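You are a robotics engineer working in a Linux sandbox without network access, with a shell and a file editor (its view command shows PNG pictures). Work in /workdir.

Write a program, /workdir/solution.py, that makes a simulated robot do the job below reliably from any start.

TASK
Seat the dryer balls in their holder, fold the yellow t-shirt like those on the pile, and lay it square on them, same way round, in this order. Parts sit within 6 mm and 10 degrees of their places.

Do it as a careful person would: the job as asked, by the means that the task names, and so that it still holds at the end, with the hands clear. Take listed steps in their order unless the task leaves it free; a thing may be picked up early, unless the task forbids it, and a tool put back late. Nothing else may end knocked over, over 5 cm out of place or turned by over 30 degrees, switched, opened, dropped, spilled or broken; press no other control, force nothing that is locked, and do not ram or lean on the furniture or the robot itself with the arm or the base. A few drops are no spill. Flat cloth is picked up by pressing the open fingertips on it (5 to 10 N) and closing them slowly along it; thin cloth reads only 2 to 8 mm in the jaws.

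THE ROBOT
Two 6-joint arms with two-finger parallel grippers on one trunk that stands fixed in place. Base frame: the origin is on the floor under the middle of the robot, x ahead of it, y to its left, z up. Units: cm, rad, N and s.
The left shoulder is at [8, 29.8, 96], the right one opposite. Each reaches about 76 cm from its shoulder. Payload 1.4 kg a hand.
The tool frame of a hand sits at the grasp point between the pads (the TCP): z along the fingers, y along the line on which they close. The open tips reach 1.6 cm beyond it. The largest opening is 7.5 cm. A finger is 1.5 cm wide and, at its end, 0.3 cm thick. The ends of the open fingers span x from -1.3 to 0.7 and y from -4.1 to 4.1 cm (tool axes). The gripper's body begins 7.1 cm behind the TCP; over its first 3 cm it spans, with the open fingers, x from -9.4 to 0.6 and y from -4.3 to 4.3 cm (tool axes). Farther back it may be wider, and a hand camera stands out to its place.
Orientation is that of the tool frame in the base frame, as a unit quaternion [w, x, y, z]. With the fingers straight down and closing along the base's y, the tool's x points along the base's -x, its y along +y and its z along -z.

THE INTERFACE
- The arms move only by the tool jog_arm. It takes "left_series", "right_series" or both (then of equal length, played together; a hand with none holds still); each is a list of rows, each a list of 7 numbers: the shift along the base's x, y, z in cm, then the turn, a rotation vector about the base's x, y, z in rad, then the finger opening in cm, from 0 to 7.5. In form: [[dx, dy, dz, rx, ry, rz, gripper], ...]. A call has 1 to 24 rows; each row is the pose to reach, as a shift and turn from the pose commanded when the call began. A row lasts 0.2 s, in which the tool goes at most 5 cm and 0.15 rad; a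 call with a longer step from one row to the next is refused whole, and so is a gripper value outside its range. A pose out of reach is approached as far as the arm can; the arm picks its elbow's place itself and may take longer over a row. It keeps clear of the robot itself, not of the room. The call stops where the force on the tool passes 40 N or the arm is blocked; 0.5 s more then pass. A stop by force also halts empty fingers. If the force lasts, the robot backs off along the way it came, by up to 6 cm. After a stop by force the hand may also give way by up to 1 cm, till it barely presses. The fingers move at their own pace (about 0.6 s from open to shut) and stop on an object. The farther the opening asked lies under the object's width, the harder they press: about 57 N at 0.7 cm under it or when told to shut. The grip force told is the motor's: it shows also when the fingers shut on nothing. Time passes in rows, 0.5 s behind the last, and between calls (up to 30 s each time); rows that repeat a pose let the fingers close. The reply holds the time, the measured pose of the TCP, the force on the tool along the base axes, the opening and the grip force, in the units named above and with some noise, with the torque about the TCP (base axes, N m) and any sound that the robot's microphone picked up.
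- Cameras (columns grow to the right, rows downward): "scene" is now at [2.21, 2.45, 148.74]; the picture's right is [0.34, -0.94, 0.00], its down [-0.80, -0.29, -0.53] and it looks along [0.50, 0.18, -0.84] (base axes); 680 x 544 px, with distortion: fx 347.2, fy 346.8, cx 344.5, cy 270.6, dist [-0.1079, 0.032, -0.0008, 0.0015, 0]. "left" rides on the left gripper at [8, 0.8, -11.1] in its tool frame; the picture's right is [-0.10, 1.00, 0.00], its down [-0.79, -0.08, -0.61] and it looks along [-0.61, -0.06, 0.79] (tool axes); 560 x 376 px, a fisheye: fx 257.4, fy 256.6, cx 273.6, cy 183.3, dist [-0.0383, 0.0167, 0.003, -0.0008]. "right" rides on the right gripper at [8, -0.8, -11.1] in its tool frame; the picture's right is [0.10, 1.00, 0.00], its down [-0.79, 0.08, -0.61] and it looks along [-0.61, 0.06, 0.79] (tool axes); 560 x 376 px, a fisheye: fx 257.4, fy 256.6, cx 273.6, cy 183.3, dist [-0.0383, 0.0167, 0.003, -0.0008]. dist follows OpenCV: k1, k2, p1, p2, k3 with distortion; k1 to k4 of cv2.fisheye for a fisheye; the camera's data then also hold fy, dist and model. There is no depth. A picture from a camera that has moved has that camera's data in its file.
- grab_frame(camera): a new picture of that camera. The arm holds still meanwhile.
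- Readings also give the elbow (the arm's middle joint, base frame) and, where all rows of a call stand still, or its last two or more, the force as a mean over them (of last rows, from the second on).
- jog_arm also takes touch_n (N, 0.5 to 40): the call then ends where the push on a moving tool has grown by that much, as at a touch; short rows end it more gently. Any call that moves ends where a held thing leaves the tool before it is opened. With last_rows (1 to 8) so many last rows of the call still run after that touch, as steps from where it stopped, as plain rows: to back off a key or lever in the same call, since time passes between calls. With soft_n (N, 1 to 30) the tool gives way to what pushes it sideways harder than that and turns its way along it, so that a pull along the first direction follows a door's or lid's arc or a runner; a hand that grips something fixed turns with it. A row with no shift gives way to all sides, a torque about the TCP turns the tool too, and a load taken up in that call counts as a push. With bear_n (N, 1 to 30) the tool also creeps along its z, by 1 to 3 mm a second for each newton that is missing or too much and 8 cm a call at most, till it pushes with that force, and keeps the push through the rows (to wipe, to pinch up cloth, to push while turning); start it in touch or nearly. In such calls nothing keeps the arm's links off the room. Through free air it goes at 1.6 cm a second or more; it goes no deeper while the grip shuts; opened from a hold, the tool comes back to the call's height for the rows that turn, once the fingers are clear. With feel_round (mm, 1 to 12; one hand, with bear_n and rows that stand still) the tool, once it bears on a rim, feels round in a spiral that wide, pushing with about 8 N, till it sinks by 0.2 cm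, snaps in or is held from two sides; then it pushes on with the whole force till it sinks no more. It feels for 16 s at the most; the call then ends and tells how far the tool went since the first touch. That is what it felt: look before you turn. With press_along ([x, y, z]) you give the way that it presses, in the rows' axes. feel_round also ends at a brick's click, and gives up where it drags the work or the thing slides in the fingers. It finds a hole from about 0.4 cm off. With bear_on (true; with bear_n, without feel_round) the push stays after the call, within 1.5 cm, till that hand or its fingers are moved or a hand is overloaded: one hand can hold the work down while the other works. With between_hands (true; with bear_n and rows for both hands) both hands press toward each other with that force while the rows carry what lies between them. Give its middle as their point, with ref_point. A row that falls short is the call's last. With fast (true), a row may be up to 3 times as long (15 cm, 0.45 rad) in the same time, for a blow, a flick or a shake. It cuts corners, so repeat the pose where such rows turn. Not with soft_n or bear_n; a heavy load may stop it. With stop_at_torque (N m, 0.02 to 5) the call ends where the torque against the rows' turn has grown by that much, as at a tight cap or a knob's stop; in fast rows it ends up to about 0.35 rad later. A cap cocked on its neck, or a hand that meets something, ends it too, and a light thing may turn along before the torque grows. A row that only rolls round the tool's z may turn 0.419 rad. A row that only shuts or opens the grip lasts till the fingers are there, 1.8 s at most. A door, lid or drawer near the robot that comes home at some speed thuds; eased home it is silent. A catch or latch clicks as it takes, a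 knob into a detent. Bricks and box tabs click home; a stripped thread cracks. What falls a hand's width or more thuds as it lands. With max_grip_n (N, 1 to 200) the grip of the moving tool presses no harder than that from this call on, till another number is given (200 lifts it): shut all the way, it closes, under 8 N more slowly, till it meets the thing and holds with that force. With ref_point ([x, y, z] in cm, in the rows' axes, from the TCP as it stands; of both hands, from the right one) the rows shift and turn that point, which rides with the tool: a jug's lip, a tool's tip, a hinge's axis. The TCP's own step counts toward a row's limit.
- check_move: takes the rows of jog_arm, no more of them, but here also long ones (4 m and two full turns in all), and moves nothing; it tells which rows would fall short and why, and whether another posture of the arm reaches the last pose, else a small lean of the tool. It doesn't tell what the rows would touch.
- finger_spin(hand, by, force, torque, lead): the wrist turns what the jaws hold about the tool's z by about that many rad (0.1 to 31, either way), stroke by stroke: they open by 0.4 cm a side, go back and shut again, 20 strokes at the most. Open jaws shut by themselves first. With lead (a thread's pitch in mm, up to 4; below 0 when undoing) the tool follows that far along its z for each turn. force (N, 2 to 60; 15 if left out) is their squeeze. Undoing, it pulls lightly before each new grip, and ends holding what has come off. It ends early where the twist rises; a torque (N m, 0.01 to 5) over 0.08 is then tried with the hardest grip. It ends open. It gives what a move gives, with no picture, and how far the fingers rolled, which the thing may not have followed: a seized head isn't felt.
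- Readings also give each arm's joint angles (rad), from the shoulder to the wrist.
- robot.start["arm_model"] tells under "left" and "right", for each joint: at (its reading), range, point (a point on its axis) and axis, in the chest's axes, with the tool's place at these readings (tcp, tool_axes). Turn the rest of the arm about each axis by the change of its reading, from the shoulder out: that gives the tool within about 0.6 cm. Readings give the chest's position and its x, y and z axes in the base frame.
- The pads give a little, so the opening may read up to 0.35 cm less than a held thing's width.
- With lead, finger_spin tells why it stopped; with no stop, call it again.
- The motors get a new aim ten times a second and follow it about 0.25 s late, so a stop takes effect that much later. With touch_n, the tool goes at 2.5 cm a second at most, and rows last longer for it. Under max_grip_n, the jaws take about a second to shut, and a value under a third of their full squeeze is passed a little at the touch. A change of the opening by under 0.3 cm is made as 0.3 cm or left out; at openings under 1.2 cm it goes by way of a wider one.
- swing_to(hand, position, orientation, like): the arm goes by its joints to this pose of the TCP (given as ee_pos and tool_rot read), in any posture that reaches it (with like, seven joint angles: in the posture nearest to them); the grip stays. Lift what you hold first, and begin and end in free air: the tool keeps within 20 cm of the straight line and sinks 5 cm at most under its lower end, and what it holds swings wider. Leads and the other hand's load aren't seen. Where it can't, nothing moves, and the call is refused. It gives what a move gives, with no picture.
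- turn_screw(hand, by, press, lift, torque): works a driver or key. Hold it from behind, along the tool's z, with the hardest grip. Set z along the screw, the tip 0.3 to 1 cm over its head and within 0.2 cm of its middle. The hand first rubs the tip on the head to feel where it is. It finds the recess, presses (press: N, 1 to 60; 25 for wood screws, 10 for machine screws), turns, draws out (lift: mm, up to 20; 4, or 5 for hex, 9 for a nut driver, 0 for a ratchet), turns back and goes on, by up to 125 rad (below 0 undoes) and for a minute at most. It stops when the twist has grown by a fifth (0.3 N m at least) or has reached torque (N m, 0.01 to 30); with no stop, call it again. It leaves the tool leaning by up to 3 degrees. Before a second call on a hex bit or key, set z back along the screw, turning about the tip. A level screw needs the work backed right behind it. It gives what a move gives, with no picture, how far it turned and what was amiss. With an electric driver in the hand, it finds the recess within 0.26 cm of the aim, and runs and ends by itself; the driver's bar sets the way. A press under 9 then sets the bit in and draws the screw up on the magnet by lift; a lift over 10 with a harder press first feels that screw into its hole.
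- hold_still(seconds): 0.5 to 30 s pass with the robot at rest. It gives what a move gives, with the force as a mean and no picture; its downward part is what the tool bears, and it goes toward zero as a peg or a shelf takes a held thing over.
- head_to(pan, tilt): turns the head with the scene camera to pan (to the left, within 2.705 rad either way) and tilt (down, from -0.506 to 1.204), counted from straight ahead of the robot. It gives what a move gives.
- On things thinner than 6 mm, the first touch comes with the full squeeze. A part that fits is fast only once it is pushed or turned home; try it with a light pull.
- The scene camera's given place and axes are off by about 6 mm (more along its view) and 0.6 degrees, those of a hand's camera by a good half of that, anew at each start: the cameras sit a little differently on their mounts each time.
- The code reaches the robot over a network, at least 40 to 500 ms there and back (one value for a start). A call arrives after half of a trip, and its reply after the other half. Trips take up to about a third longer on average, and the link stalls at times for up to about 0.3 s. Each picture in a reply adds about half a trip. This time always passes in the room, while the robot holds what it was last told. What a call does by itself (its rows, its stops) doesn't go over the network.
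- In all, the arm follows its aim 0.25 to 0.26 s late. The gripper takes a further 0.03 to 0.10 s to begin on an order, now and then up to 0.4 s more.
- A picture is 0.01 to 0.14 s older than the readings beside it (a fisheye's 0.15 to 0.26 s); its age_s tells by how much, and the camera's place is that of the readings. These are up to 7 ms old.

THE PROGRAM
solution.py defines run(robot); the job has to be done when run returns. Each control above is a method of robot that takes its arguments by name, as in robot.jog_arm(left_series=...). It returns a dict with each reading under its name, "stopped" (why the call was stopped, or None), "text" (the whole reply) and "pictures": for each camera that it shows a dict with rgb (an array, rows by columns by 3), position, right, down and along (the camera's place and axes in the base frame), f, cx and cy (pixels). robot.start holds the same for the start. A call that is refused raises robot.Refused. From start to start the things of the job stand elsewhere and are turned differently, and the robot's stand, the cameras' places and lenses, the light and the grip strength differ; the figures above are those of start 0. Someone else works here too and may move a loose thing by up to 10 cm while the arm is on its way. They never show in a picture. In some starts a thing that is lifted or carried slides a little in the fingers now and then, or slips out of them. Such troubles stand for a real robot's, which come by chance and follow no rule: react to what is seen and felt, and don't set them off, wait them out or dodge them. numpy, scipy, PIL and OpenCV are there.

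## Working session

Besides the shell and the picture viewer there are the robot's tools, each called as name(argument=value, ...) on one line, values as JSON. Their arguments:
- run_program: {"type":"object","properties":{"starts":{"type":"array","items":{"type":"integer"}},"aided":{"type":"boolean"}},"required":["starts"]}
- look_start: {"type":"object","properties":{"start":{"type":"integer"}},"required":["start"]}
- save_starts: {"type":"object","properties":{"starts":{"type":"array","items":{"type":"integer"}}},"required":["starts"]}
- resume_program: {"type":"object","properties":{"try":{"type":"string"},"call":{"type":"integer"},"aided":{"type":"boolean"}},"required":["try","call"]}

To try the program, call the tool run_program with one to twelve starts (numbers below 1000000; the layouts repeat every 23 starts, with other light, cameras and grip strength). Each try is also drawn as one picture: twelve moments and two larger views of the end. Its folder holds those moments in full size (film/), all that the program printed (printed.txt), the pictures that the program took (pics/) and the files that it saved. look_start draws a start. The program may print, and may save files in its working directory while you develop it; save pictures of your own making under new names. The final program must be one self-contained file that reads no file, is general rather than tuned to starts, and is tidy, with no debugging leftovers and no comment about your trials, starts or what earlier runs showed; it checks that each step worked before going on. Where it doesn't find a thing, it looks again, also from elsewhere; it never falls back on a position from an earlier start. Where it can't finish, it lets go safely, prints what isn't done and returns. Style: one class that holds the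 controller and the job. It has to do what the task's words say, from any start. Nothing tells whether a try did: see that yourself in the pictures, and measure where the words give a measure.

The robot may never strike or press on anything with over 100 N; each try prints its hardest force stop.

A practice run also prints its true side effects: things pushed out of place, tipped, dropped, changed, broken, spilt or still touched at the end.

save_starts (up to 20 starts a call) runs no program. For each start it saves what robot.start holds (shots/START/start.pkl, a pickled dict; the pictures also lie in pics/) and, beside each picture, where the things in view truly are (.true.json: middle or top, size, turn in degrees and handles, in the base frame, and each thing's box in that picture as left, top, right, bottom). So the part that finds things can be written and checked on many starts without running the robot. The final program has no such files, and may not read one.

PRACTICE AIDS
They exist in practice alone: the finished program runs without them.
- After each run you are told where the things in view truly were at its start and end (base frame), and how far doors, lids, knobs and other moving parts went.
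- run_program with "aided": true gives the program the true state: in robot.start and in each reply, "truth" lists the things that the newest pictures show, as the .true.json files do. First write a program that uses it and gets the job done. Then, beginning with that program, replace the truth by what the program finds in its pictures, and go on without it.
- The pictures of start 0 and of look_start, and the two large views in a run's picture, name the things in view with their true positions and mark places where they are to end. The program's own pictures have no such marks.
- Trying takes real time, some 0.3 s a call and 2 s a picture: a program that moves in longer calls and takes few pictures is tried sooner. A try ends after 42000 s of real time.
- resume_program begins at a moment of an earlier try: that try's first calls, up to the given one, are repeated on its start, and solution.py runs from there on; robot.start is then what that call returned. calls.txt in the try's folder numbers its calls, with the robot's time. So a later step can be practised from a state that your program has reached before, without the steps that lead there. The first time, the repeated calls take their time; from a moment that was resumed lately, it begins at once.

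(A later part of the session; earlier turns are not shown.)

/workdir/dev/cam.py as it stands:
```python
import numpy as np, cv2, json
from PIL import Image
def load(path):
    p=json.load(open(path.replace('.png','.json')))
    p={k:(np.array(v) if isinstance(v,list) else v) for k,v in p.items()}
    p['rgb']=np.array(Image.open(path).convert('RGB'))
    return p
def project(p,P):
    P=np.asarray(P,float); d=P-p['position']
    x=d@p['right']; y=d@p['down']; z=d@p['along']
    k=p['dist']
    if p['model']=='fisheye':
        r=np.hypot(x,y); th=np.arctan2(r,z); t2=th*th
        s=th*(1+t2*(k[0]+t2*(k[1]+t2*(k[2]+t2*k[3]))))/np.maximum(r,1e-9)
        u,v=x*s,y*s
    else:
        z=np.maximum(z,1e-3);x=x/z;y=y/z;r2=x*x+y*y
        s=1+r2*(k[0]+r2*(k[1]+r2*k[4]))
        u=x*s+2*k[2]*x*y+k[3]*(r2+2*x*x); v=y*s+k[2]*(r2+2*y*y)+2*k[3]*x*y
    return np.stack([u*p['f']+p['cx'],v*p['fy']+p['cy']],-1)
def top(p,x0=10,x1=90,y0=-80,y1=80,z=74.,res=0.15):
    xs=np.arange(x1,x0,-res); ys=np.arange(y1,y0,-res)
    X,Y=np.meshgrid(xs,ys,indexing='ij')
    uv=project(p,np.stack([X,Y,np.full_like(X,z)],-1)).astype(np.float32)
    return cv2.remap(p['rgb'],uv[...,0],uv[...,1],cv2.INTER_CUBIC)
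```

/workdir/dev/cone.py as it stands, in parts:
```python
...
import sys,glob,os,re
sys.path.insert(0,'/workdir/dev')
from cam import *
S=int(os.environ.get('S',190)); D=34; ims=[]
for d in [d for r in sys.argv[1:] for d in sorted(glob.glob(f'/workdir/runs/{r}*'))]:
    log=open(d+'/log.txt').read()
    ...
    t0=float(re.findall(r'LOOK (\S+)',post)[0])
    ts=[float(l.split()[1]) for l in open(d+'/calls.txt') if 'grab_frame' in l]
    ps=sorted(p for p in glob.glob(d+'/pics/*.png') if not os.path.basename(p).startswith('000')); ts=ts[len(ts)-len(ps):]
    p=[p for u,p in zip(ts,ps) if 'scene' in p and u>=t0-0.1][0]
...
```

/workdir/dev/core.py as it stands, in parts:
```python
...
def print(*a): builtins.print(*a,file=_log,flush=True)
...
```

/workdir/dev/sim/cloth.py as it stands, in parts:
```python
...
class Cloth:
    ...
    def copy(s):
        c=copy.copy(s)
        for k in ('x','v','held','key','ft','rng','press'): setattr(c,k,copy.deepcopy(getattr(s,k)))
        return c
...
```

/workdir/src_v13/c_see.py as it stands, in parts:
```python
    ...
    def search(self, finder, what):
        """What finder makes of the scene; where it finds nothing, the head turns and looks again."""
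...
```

View /tmp/a.png

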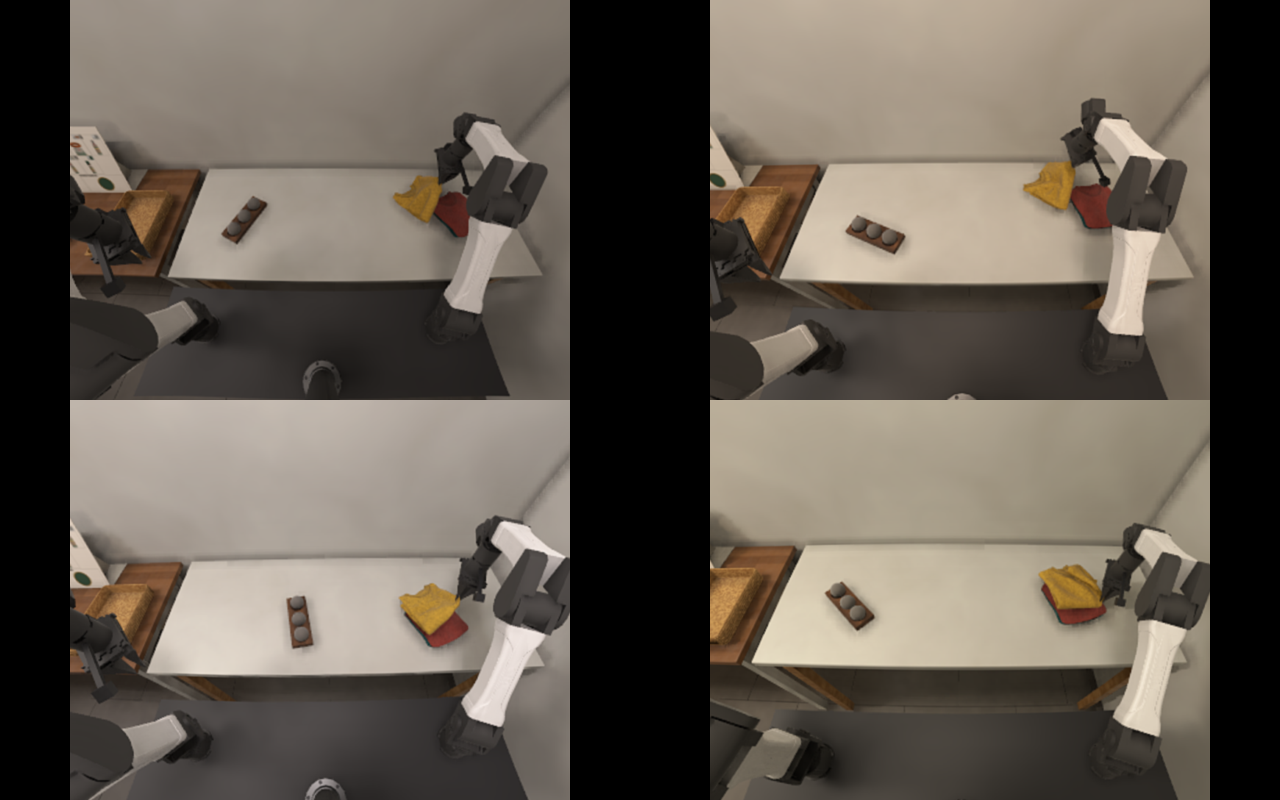

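```bash
cd /workdir; python3 dev/sides.py 051_start533 051_start545 051_start530 051_start531; for s in 533 545; do sed -n '/^SIDE/,/^HALF right/p' runs/051_start$s/log.txt | grep -v -E 'LOOK|axis|more' | sed 's/np.float64//g; s/array//g; s/  */ /g' | cut -c1-170 | head -44; echo; done
```

```text
SIDE left left 1.88 11.86 5.86 r 60.27
SIDE left right 27.86 20.52 3.88 r 44.6
 stance [(-32, 28, 40), (48, 28, 28)] gap 6.03 cost 45.64
 stance [(56, 0, 0)] gap 99 cost 0.0
 shift right [-1. 0.3] + [1.2 1.8] n 130 cost 0.28
 touch right [30.2 7.1 74.3] target [30.2 7.1 73.4] goal [31.4 8.9] [-0.8, -2.4, 5.2]
 closed right 198.9 [31.9 9.2 74.4] [2.5, 2.8, 5.9] 0.31
 drawn True 201.5 [(([31.4, 0.8, 76.4]), 0.31, [0.9, 1.6, -1.5])]
 shift left [-1.3 -1.4] + [2.4 0.1] n 168 cost 0.31
 touch left [56. -3.4 75.6] target [55.9 -3.2 74.5] goal [58.5 -3.2] [0.8, -1.1, 3.1]
 closed left 211.4 [58.6 -3.8 75.6] [-1.3, -0.2, 6.1] 0.26
 drawn True 213.9 [(([31.9, -7.2, 76.8]), 0.31, [0.7, 0.7, -0.4]), (([58. , -8.9, 76.8]), 0.24, [-1.4, 1.0, 0.0])]
 fold edge [ 7.9 7.9 8.1 8.5 8.5 8.9 8.5 0.1 10.1 10.7 10.9 11.3 11.5 11.3] dragged -0.05 [([31.9, -7.2, 76.8]), ([58. , -8.9, 76.8])]
 drawn True 215.9 [(([ 32.1, -11.1, 76.7]), 0.31, [0.8, 1.0, 0.7]), (([58.2, -9. , 77.1]), 0.24, [-1.7, 1.6, 0.3])]
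 fold edge [7.5 7.7 8.1 8.1 7.9 7.9 7.7 7.9 8.1 8.5 8.9 9.3 9.3 9.3] dragged -0.05 [([ 32.1, -11.1, 76.7]), ([58.2, -9. , 77.1])]
 edges [5.9 6.5 6.9 7.3 7.3 7.7 7.9 7.9 7.9 8.1 8.5 8.7 9.1 9.5 9.5 9.5] [15.1 14.5 14.1 21.7]
 excess {'left': (-1.0282166474033883), 'right': (1.036323576143797)}
 body [ 60.5 -15.3] 173.88 misfit 0.32
 stance [(-55, 20, 20), (16, 20, 20)] gap 4.92 cost 32.0
SLIDE {'left': ([33.1, -8.4]), 'right': ([ 55.4, -15.8])} [0. 7.]
 touched [(([31.9, -9.9, 75.3]), [-1.0, 2.5, 8.1]), (([ 55.2, -14.4, 74.7]), [-1.5, -0.4, 2.7])]
 slid {'left': ([-1.1, 2. , 0. ]), 'right': ([-1.2, 0.2, 0. ])} [([0.7, -2.7, 4.3], (75.5)), ([-1.5, -1.7, 4.1], (74.8))]
 slid {'left': ([-0.3, 0.2, 0. ]), 'right': ([-0.9, -0.2, 0. ])} [([-0.1, -2.2, 3.2], (75.6)), ([2.1, -1.1, 4.7], (74.9))]
 slid {'left': ([-0.1, -0.1, 0. ]), 'right': ([-0.2, -0.4, 0. ])} [([1.4, -1.2, 3.4], (75.6)), ([3.5, 0.7, 4.0], (74.9))]
 body [61.1 -8.2] 177.59 misfit 0.27
SIDE right right 1.24 12.04 6.04 r 54.29
SIDE right left 28.09 20.78 2.15 r 63.46
 stance [(10, 28, 28), (-62, 50, 50)] gap 4.43 cost 57.37
 stance [(-66, 36, 36)] gap 99 cost 68.77
 shift left [-1.3 -1.4] + [-0.6 -0.8] n 179 cost 0.36
 touch left [ 31.1 -29.7 76.5] target [ 30.9 -29.2 74.7] goal [ 30.4 -30.2] [2.2, -4.5, 2.7]
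 closed left 254.8 [ 30.6 -30.6 76.5] [1.2, -1.5, 4.1] 0.4
 drawn True 257.0 [(([ 30.8, -21.8, 78.4]), 0.4, [0.8, -2.7, -0.6])]
 shift right [-0.3 1.4] + [ 1. -2.1] n 151 cost 0.25
 touch right [ 59.5 -18.8 74.9] target [ 59.1 -18.8 74.2] goal [ 60.6 -20.8] [-2.1, 1.4, 4.5]
 closed right 267.0 [ 61.7 -20.1 75. ] [1.0, 0.2, 6.6] 0.26
 drawn True 269.7 [(([ 31.2, -11.8, 78.3]), 0.4, [1.1, 0.2, 1.5]), (([ 60.7, -15. , 76.3]), 0.26, [-4.7, -1.2, 0.2])]
 fold edge [12.2 12.1 12.1 12.1 12. 11.9 12. 11.8 11.7 11.8 11.9 11.8 11.9 12. ] dragged -2.99 [([ 31.2, -11.8, 78.3]), ([ 60.7, -15. , 76.3])]
 drawn True 271.7 [(([31.4, -7.9, 78.1]), 0.4, [0.1, -0.8, 0.6]), (([ 61. , -11. , 76.2]), 0.26, [-2.1, -0.9, 1.8])]
 fold edge [9.3 9.2 9.1 9.3 9.2 9.1 9. 9.1 8.9 8.8 8.7 8.6 8.5 8.4] dragged -3.21 [([31.4, -7.9, 78.1]), ([ 61. , -11. , 76.2])]
 drawn True 273.6 [(([31.4, -6.5, 78.2]), 0.4, [1.6, -1.7, -0.8]), (([61. , -8.5, 76.2]), 0.26, [-4.5, -2.7, 0.1])]
 edges [4.5 4.4 4.6 4.5 4.6 4.7 4.8 4.8 4.7 4.6 4.5 4.2 4.1 4. 4. 4. ] [11.4 11.1 11.4 12.6]
 excess {'right': (-0.26319490249286925), 'left': (-0.7136399518604035)}
HALF left 38.82 pull 3.14 33.42 -7.17

SIDE left left 1.76 12.26 6.26 r 60.5
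SIDE left right 23.61 21.0 3.4 r 53.76
 stance [(-25, 36, 42), (46, 36, 36)] gap 4.51 cost 64.8
 stance [(52, 20, 20)] gap 99 cost 16.0
 shift right [ 0.5 -0.2] + [-0.2 1.5] n 186 cost 0.18
 touch right [39.5 12.8 75.6] target [39.3 12.4 74.1] goal [39.4 14.4] [-0.4, -0.5, 4.0]
 closed right 200.1 [39.7 14.6 75.6] [-0.7, -0.3, 7.6] 0.25
 drawn True 202.1 [(([39.8, 6.1, 77.1]), 0.25, [1.3, 0.9, -0.4])]
 shift left [ 0.4 -0.7] + [ 1.7 -0.5] n 154 cost 0.45
 touch left [61.9 3.7 74.9] target [61.4 4.1 73.9] goal [62.5 3.8] [-1.4, 1.1, 2.4]
 closed left 212.2 [63.2 3.1 74.8] [-3.0, 1.1, 4.3] 0.18
 drawn True 214.7 [(([40.4, -3.1, 77.2]), 0.25, [0.0, 0.2, 0.3]), (([62.7, -2. , 76.7]), 0.18, [2.7, -1.6, 0.0])]
 fold edge [10.5 10.6 10.3 10.3 10.2 10.1 10.1 10. 10.2 10.5 10.7 10.8 10.7 10.8] dragged 0.21 [([40.4, -3.1, 77.2]), ([62.7, -2. , 76.7])]
 drawn True 216.4 [(([40.5, -6.7, 77. ]), 0.25, [1.5, 1.1, 0.2]), (([62.7, -5.9, 76.3]), 0.18, [0.0, 0.4, -0.3])]
 fold edge [8.1 8.1 8. 7.9 7.6 7.5 7.2 7.1 7.4 7.7 8. 8.2 8.5 8.5] dragged -0.21 [([40.5, -6.7, 77. ]), ([62.7, -5.9, 76.3])]
 edges [8.2 8. 8.1 8.1 8. 7.9 7.8 7.5 7.3 7.2 7.4 7.6 8.1 8.2 8.3 8.3] [13.5 14.1 13.7 14.6]
 excess {'left': (0.39158287973684125), 'right': (-0.14263026511417287)}
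 body [64.8 -8.3] 177.84 misfit 0.37
 stance [(-47, 20, 20), (21, 28, 31)] gap 5.16 cost 47.36
SLIDE {'left': ([37. , -3.2]), 'right': ([59.8, -9.1])} [0. 4.5]
 touched [(([37.7, -4.4, 74.8]), [-1.5, 2.6, 4.6]), (([60.9, -9.1, 75.5]), [-6.1, -1.1, 4.3])]
 slid {'left': ([-1.2, 1.8, 0. ]), 'right': ([-1.8, 0. , 0. ])} [([0.6, -2.0, 3.3], (74.9)), ([2.1, 0.1, 4.7], (75.8))]
 slid {'left': ([-0.4, 0.1, 0. ]), 'right': ([-0.7, -0.5, 0. ])} [([1.0, -1.1, 2.8], (74.8)), ([4.2, 0.9, 4.3], (75.9))]
 slid {'left': ([-0.1, -0.1, 0. ]), 'right': ([-0.2, -0.4, 0. ])} [([0.8, -1.2, 4.2], (74.8)), ([2.6, 1.1, 4.1], (75.9))]
 body [65.8 -2.9] 185.1 misfit 0.35
SIDE right right 1.84 11.37 5.37 r 61.03
SIDE right left 28.67 15.0 4.18 r 60.02
 stance [(15, 36, 39), (-53, 43, 43)] gap 5.06 cost 70.33
 stance [(-57, 28, 28)] gap 99 cost 49.1
 shift left [ 0.4 -0.7] + [-0.2 0.1] n 123 cost 0.18
 touch left [ 39.2 -21.4 75.4] target [ 39. -21.1 74.6] goal [ 39.2 -21.6] [0.7, -1.3, 1.4]
 closed left 256.9 [ 39.9 -22.3 75.3] [-1.3, 1.9, 6.0] 0.41
 drawn True 258.9 [(([ 38.6, -13.3, 77.3]), 0.39, [1.2, -2.2, -0.9])]
 shift right [ 0.5 -0.2] + [0.1 0.5] n 110 cost 0.28
 touch right [ 66.1 -14.4 76. ] target [ 65.5 -14.6 74.7] goal [ 66. -14.] [-0.5, -0.1, 3.8]
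 closed right 268.6 [ 66.8 -13.8 76. ] [0.0, -0.4, 4.3] 0.25
 drawn True 270.9 [(([ 38.4, -10.8, 77.7]), 0.39, [-0.2, 0.5, 0.5]), (([65.1, -8.3, 76.7]), 0.21, [1.5, 0.8, -0.9])]
 fold edge [ 7.9 8.3 8.3 7.7 -0.3 -0.9 -0.9 -0.9 -0.9 -0.9 -0.9 6.2 5.5 5.1] dragged 0.95 [([ 38.4, -10.8, 77.7]), ([65.1, -8.3, 76.7])]
 drawn True 272.4 [(([ 38.4, -10.8, 77.7]), 0.39, [1.1, -0.8, 0.8]), (([65.1, -5.9, 77.5]), 0.21, [2.6, 0.4, -0.7])]
 fold edge [ 8.2 8.3 8.3 1.7 -0.3 -0.9 -0.9 -0.9 -0.9 -0.9 -0.9 6. 5.5 5.1] dragged 0.93 [([ 38.4, -10.8, 77.7]), ([65.1, -5.9, 77.5])]
 drawn True 273.9 [(([ 38.4, -10.8, 77.7]), 0.39, [0.1, -0.5, 0.0]), (([64.8, -3.4, 77.4]), 0.21, [-5.4, -1.8, 0.4])]
 edges [7.6 7.6 7.6 7.8 7.7 7.5 7.4 7.1 6.8 6.6 7.1 7.4 7.5 6.5 6.3 6.1] [8.7 8.6 8.4 8.1]
 excess {'right': (-0.10381887696076308), 'left': (-0.938867872101536)}
HALF left 37.37 pull 7.35 33.07 -7.1
```

View /tmp/a.png

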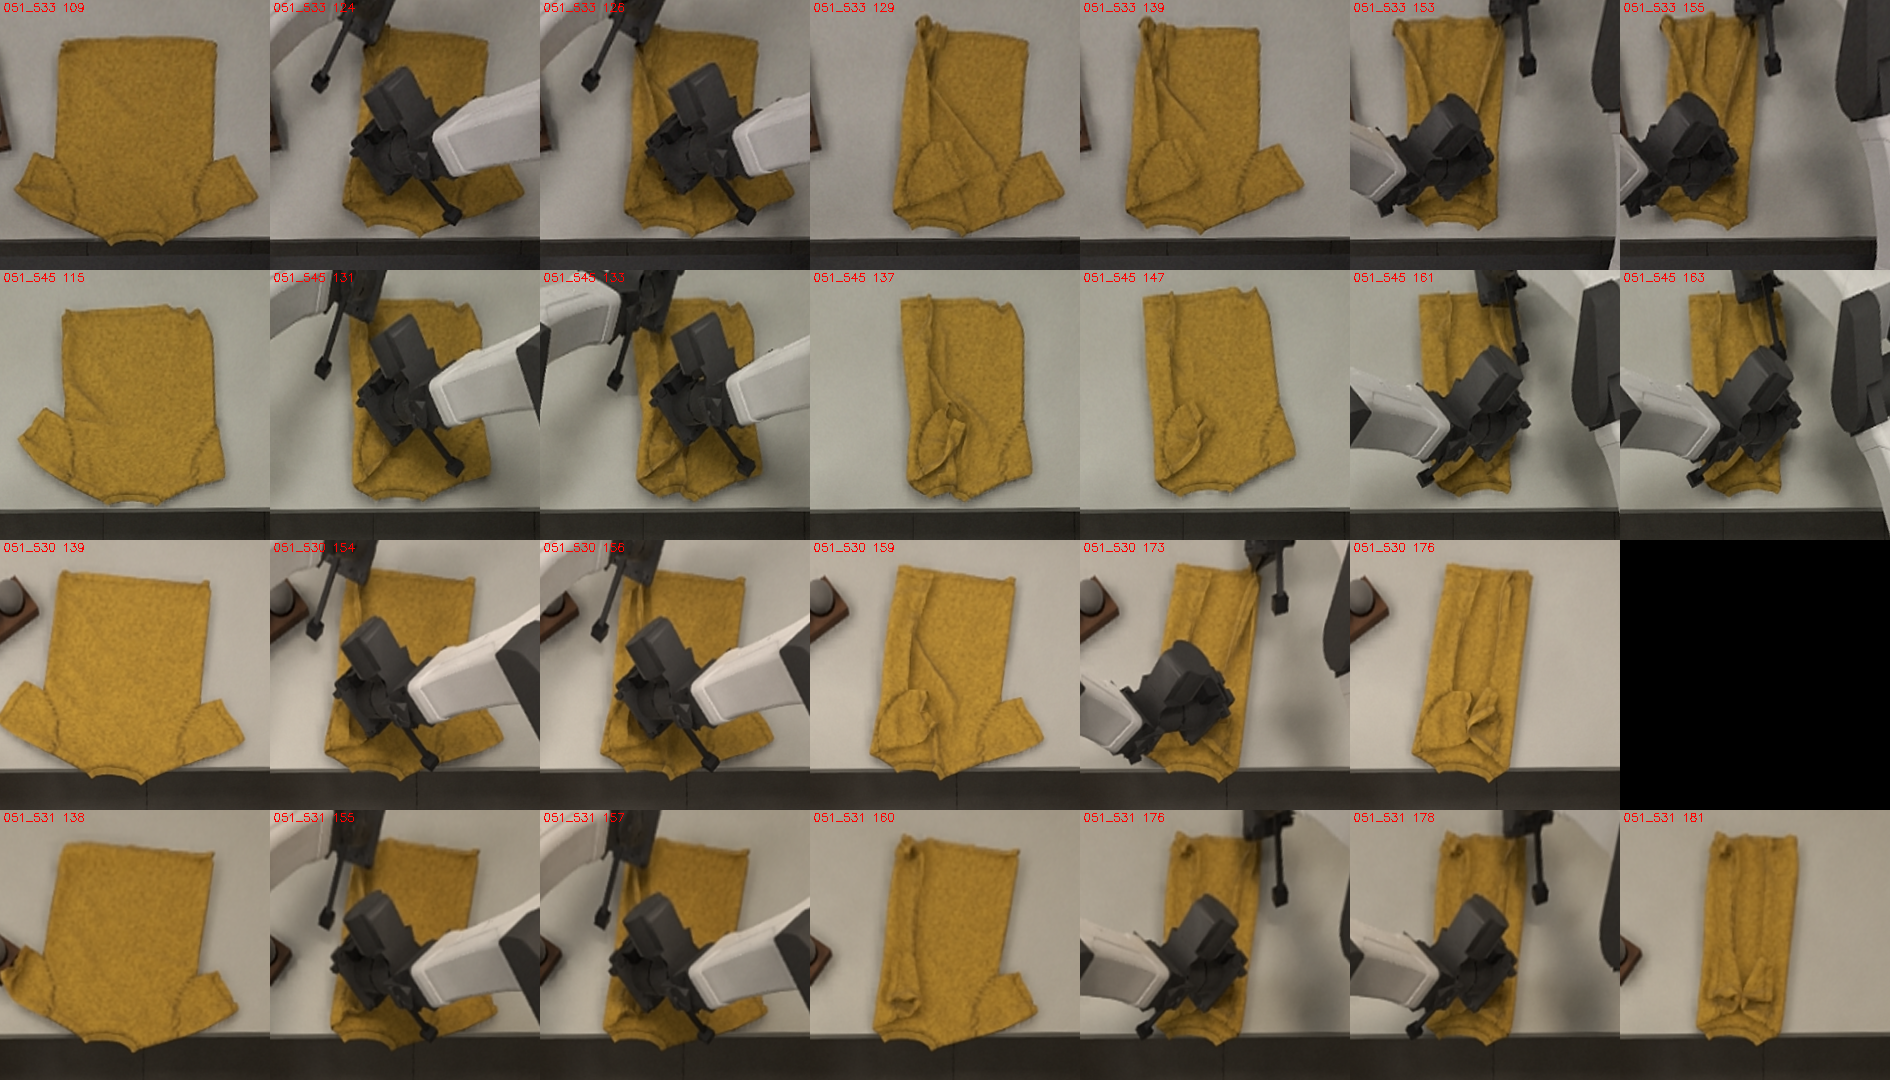

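```bash
cd /workdir; cat > dev/spread.py <<'E'
"""spread.py RUN_startS... : scene pictures from the heap to the flat shirt, with the pinch spots"""
import sys,glob,os,re
sys.path.insert(0,'/workdir/dev')
from cam import *
S=int(os.environ.get('S',300)); D=56; C=int(os.environ.get('C',6)); rows=[]
for r in sys.argv[1:]:
    d=glob.glob(f'/workdir/runs/{r}*')[0]; log=open(d+'/log.txt').read(); pre=log.split('SIDE',1)[0]
    lane,hem=map(float,re.search(r'LANE (\S+) .*hem (\S+)',pre).groups()); x,y=hem-17,lane
    ts=[float(l.split()[1]) for l in open(d+'/calls.txt') if 'grab_frame' in l]
    ps=sorted(p for p in glob.glob(d+'/pics/*.png') if not os.path.basename(p).startswith('000')); ts=ts[len(ts)-len(ps):]
    ims=[]; parts=pre.split('LOOK ')[1:]
    for part in parts:
        if not re.search('LAY|STROKE',part) and part is not parts[-1]: continue
        t0=float(part.split()[0]); p=[p for t,p in zip(ts,ps) if 'scene' in p and t>=t0-0.06][0]
        im=top(load(p),x0=x-D/2,x1=x+D/2,y0=y-D/2,y1=y+D/2,res=D/S,z=74.5)[:S,:S].copy()
        m=re.search(r'LAY.*',part)
        for a,b in re.findall(r'array\(\[ *(\S+), +(\S+?) *\]',m[0]) if m else []:
            cv2.circle(im,(int((y+D/2-float(b))*S/D),int((x+D/2-float(a))*S/D)),3,(0,0,255),-1)
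        cv2.putText(im,os.path.basename(d).replace('start','')+' '+os.path.basename(p)[:3],(3,11),0,0.38,(255,0,0),1); ims.append(im)
    ims=ims[:C]; rows.append(np.hstack(ims+[ims[0]*0]*(C-len(ims))))
Image.fromarray(np.vstack(rows)).save('/tmp/a.png')
E
python3 dev/spread.py 050_start522 051_start545 048_start499 047_start468 050_start507; for r in 050_start522 051_start545 048_start499 047_start468 050_start507; do grep -E 'LANE|LAY|  body' runs/$r/log.txt | head -7 | sed 's/np.float64//g; s/array//g; s/  */ /g' | cut -c1-130; done
```

```text
LANE -2.0 gap 3.61 hem 63.0 edge 26.2 reach 58.99
LAY [([43.2, 9.4]), ([36.4, -9.8])] ((9.5), (-9.5))
LAY [([28.4, 8.2]), ([ 48.2, -16. ])] [ 19.5 -19.5]
LAY [([52.2, 13. ]), ([ 54.6, -10. ])] ((11.762439189029438), (-11.762439189029438))
 body [63.8 -1.9] 180.82 misfit 0.3
 body [64. -1.4] 181.66 misfit 0.3
 body [63.3 -3.7] 180.1 misfit 0.28
LANE -2.0 gap 3.7 hem 63.0 edge 26.0 reach 58.99
LAY [([41.6, 9.6]), ([35.5, -9.5])] ((9.5), (-9.5))
LAY [([28.6, 8. ]), ([ 48. , -20.8])] [ 19.5 -19.5]
LAY [([51.4, 14.8]), ([53.4, -7.2])] ((11.245361017187415), (-11.245361017187415))
 body [64. -3.1] 183.63 misfit 0.31
 body [63.3 -7.4] 182.43 misfit 0.36
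 body [63.3 -7.4] 182.43 misfit 0.36
LANE -2.0 gap 3.54 hem 63.0 edge 27.0 reach 58.99
LAY [([45.2, 10. ]), ([37.3, -9.1])] ((9.5), (-9.5))
LAY [([29. , 8.4]), ([ 46.6, -18.4])] [ 19.5 -19.5]
LAY [([52.8, 10.8]), ([ 54.4, -14.6])] ((12.925171904536478), (-12.925171904536478))
 body [63.5 -2.1] 181.75 misfit 0.21 38.81
 body [63.5 -2.1] 181.75 misfit 0.21 38.81
 body [63.5 -2.1] 181.75 misfit 0.21 38.81
LANE -20.0 gap 0.75 hem 60.0 edge 27.0 reach 64.81
LAY [([41.6, -8.2]), ([ 33.4, -25.4])] ((9.5), (-9.5))
LAY [([ 30.2, -10.2]), ([ 47.2, -37.8])] [ 19.5 -19.5]
LAY [([53.6, -4.6]), ([ 56. , -27.8])] ((11.861903789690764), (-11.861903789690764))
 body [ 60.8 -20.8] 183.24 misfit 0.3 37.12
 body [ 60.7 -20.8] 182.68 misfit 0.27 37.12
 body [ 60.3 -23.5] 179.77 misfit 0.19 37.12
LANE -10.0 gap 1.17 hem 63.0 edge 27.0 reach 62.16
LAY [([42.2, 1.4]), ([ 34.1, -17.1])] ((9.5), (-9.5))
LAY [([29., 0.]), ([ 47.8, -24.8])] [ 19.5 -19.5]
LAY [([52.8, 5.4]), ([ 55. , -19.6])] ((12.748306658669303), (-12.748306658669303))
 body [ 64.3 -10.5] 179.82 misfit 0.16
 body [ 64.3 -10.2] 179.7 misfit 0.21
 body [ 64.3 -11.3] 179.79 misfit 0.26
```

View /tmp/a.png

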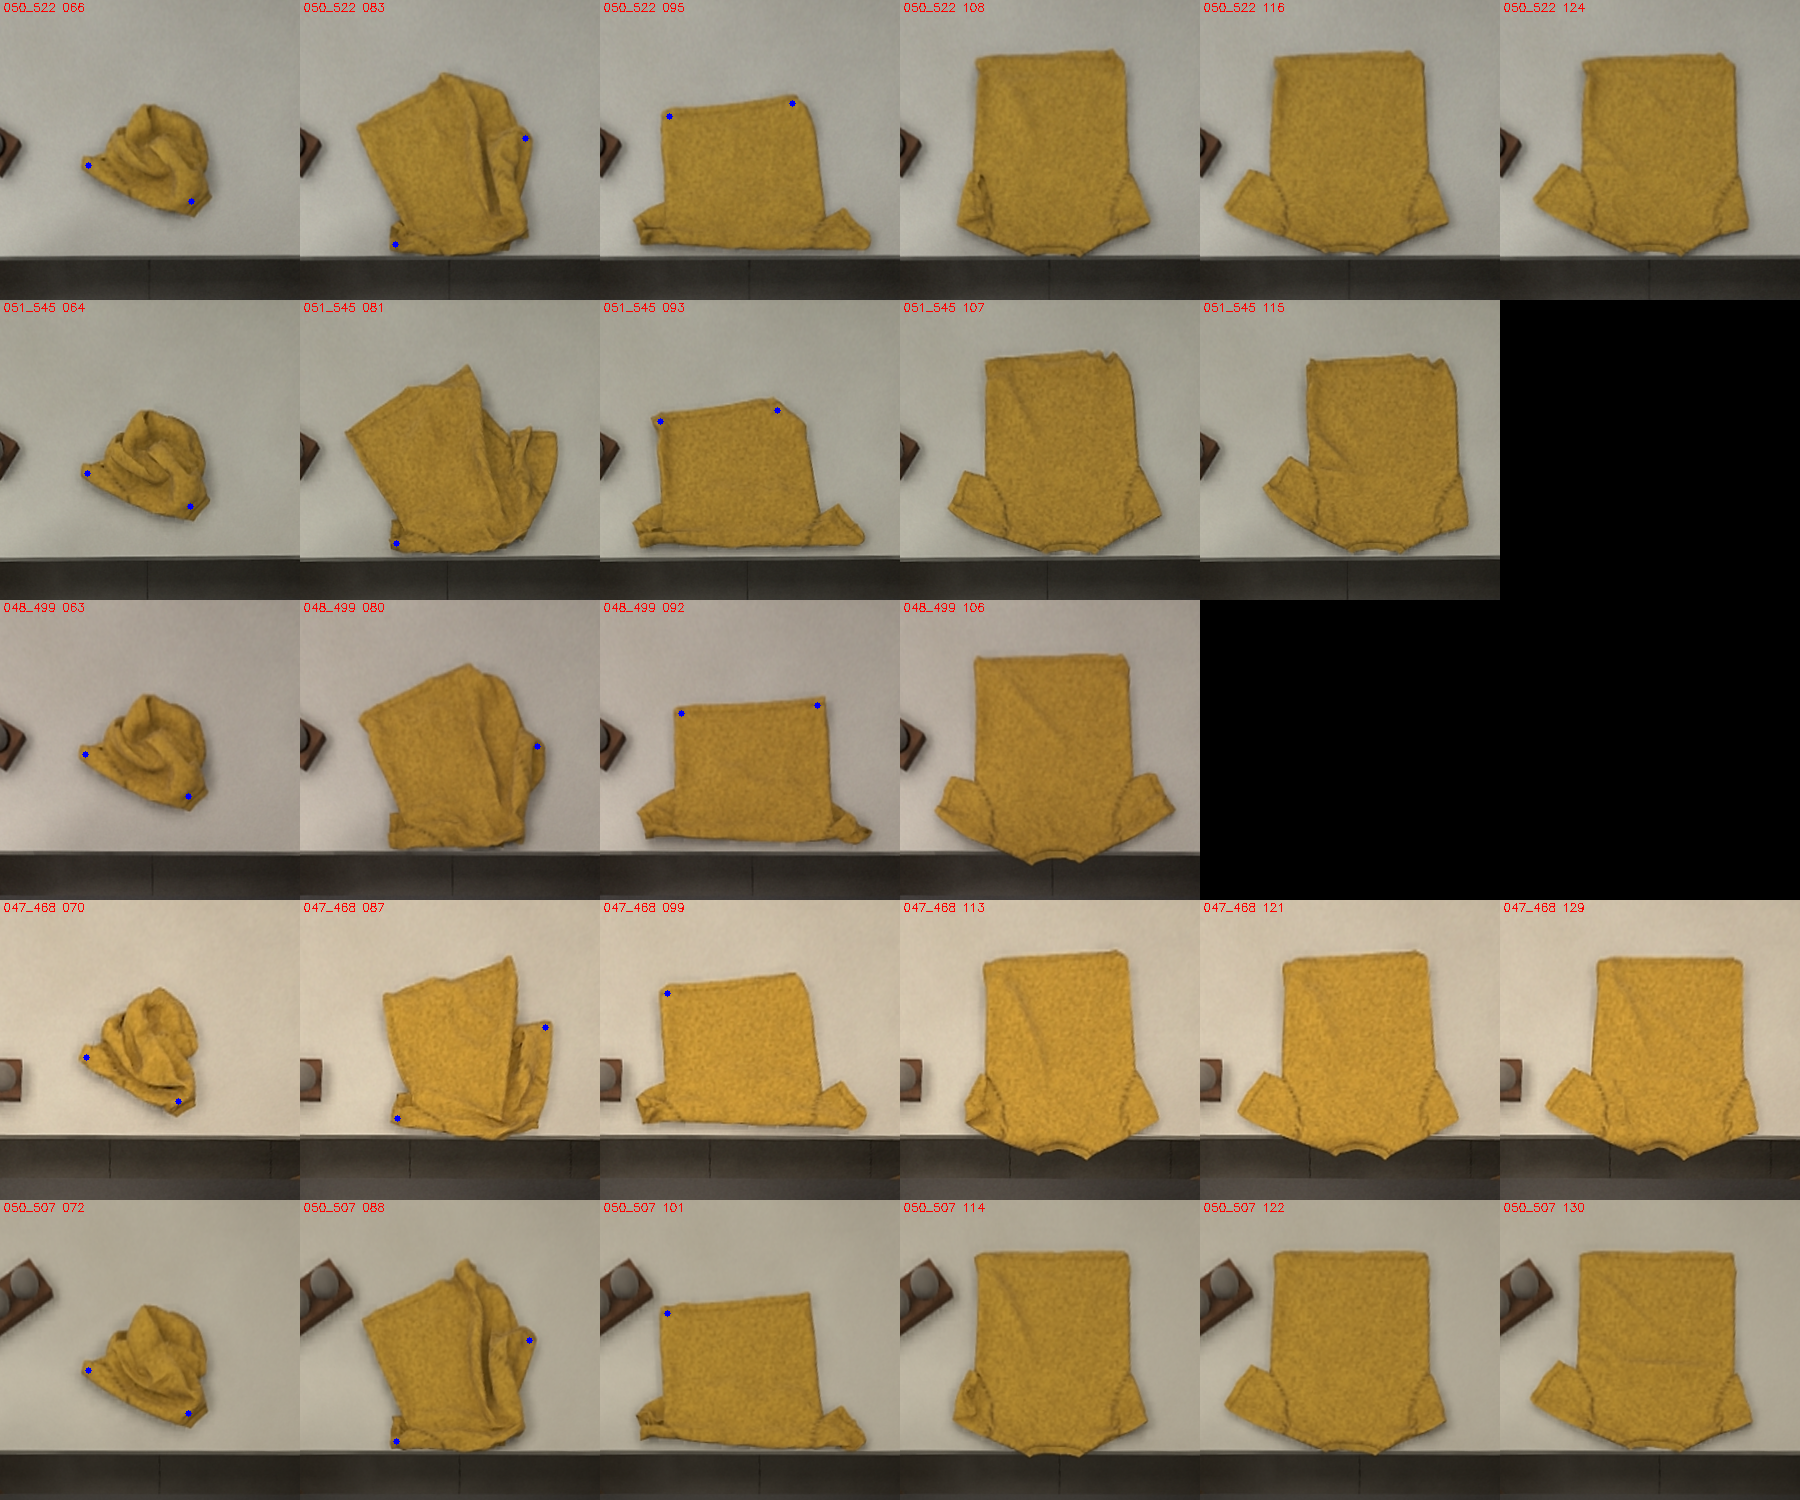

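```bash
cd /workdir; python3 - <<'E'
import glob,re,os
import numpy as np
A=[]
for d in [d for r in ('047','048','049','050','051') for d in sorted(glob.glob(f'/workdir/runs/{r}*'))]:
    log=open(d+'/log.txt').read()
    v=[float(x) for x in re.findall(r'dragged (\S+)',log)]; A+=v
    if v and (min(v)<-0.8 or max(v)>2): print(d[-3:],v)
print(np.percentile(A,[1,5,25,50,75,95,99]))
H=[]
for d in [d for r in ('048','049','050','051') for d in sorted(glob.glob(f'/workdir/runs/{r}*'))]:
    log=open(d+'/log.txt').read()
    for m in re.finditer(r'SIDE (\w+) \1 (\S+) (\S+) (\S+) r.*?  edges \[(.*?)\]',log,re.S):
        e=np.array(m[5].split(),float); H.append((e[0]-e[5],d[-3:],m[1],m[2],m[3],e[:7]))
for h in sorted(H,key=lambda h:h[0])[:8]: print(h)
E
sed -n '/^HALF/,/^DRAG/p' runs/051_start533/log.txt | sed 's/np.float64//g; s/array//g; s/  */ /g' | cut -c1-170
```

```text
463 [2.32, 0.67, 0.29]
474 [0.67, 0.67, 2.21, 2.21]
484 [0.56, 15.06, 2.08]
503 [0.86, 2.15]
512 [2.31, 1.41, 1.44]
513 [2.24, 1.26]
543 [2.67, 1.37]
533 [-0.05, -0.05, -2.99, -3.21]
550 [1.53, 1.53, 2.04]
[-0.8111  0.02    0.5925  1.05    1.4725  2.037   2.3865]
(np.float64(-2.3000000000000007), '520', 'left', '2.01', '12.75', array([6.1, 6.8, 7.3, 7.6, 7.9, 8.4, 8.7]))
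(np.float64(-2.0), '506', 'right', '1.41', '11.32', array([5.9, 6.1, 6.6, 7.3, 7.6, 7.9, 8.1]))
(np.float64(-1.9000000000000004), '510', 'left', '1.59', '13.03', array([7.1, 7.6, 8.1, 8.2, 8.5, 9. , 9.1]))
(np.float64(-1.7999999999999998), '533', 'left', '1.88', '11.86', array([5.9, 6.5, 6.9, 7.3, 7.3, 7.7, 7.9]))
(np.float64(-1.700000000000001), '511', 'right', '1.34', '11.99', array([ 8.1,  8.5,  9.1,  9.3,  9.4,  9.8, 10. ]))
(np.float64(-1.6999999999999993), '548', 'right', '1.2', '12.48', array([7.5, 7.9, 8.6, 9. , 9. , 9.2, 9.3]))
(np.float64(-1.3999999999999995), '548', 'left', '2.05', '12.59', array([7.8, 8. , 8.4, 8.6, 8.8, 9.2, 9.3]))
(np.float64(-1.200000000000001), '518', 'right', '1.31', '11.99', array([7.6, 7.8, 8.2, 8.4, 8.4, 8.8, 8.8]))
HALF left 38.82 pull 3.14 33.42 -7.17
HALF right 38.82 pull 3.14 35.92 6.1
 stance [(-77, 28, 28), (73, 28, 28)] gap 4.46 cost 63.38
 shift left [-1.3 -1.4] + [ 0.4 -0.5] n 111 cost 0.22
 touch left [29.6 2. 75.4] target [28.7 2.7 73.7] goal [29.2 1.7] [-2.9, 3.0, 11.7]
 shift right no edge
 touch right [27.9 -6.6 75. ] target [26.7 -7.6 73.7] goal [26.9 -7.1] [-3.2, -2.7, 12.3]
 closed left 292.9 [29.2 2. 75.4] [0.2, 1.5, 7.7] 0.24
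 closed right 292.9 [26. -8.3 74.7] [-3.7, -5.8, 17.5] 0.37
 drawn True 294.3 [(([28. , 2.7, 81.7]), 0.24, [-0.2, 0.1, -1.5]), (([25.9, -8.1, 81.5]), 0.37, [-0.9, 0.1, -1.0])]
 hem -1.08 [-10.1 8.6]
 drawn True 298.2 [(([54.6, 2.9, 77.9]), 0.24, [-2.0, 0.7, -0.4]), (([57.6, -9. , 77.7]), 0.37, [-5.2, -0.9, 1.0])]
LOOK 310.9 3683 area 336 []
 packet [52.2 -3.8] 3.85 L 19.44 W 19.93 fill 0.87
SURVEY 310.9 3685 edge 21.8 holder [47.6 15. ] -166.99 0.84 pile [ 50.1 -56.9] 36.75 0.76
LOOK 310.9 3687 area 332 []
 packet [51.9 -3.7] 3.86 L 19.03 W 20.1 fill 0.87
 tow bend 4 0.4 ok True len 49.88 max x 53.47 r 54.03
DRAG [ 44.6 -11.4] [ 50.1 -65.7] turn 32.89 lift 14.5
```

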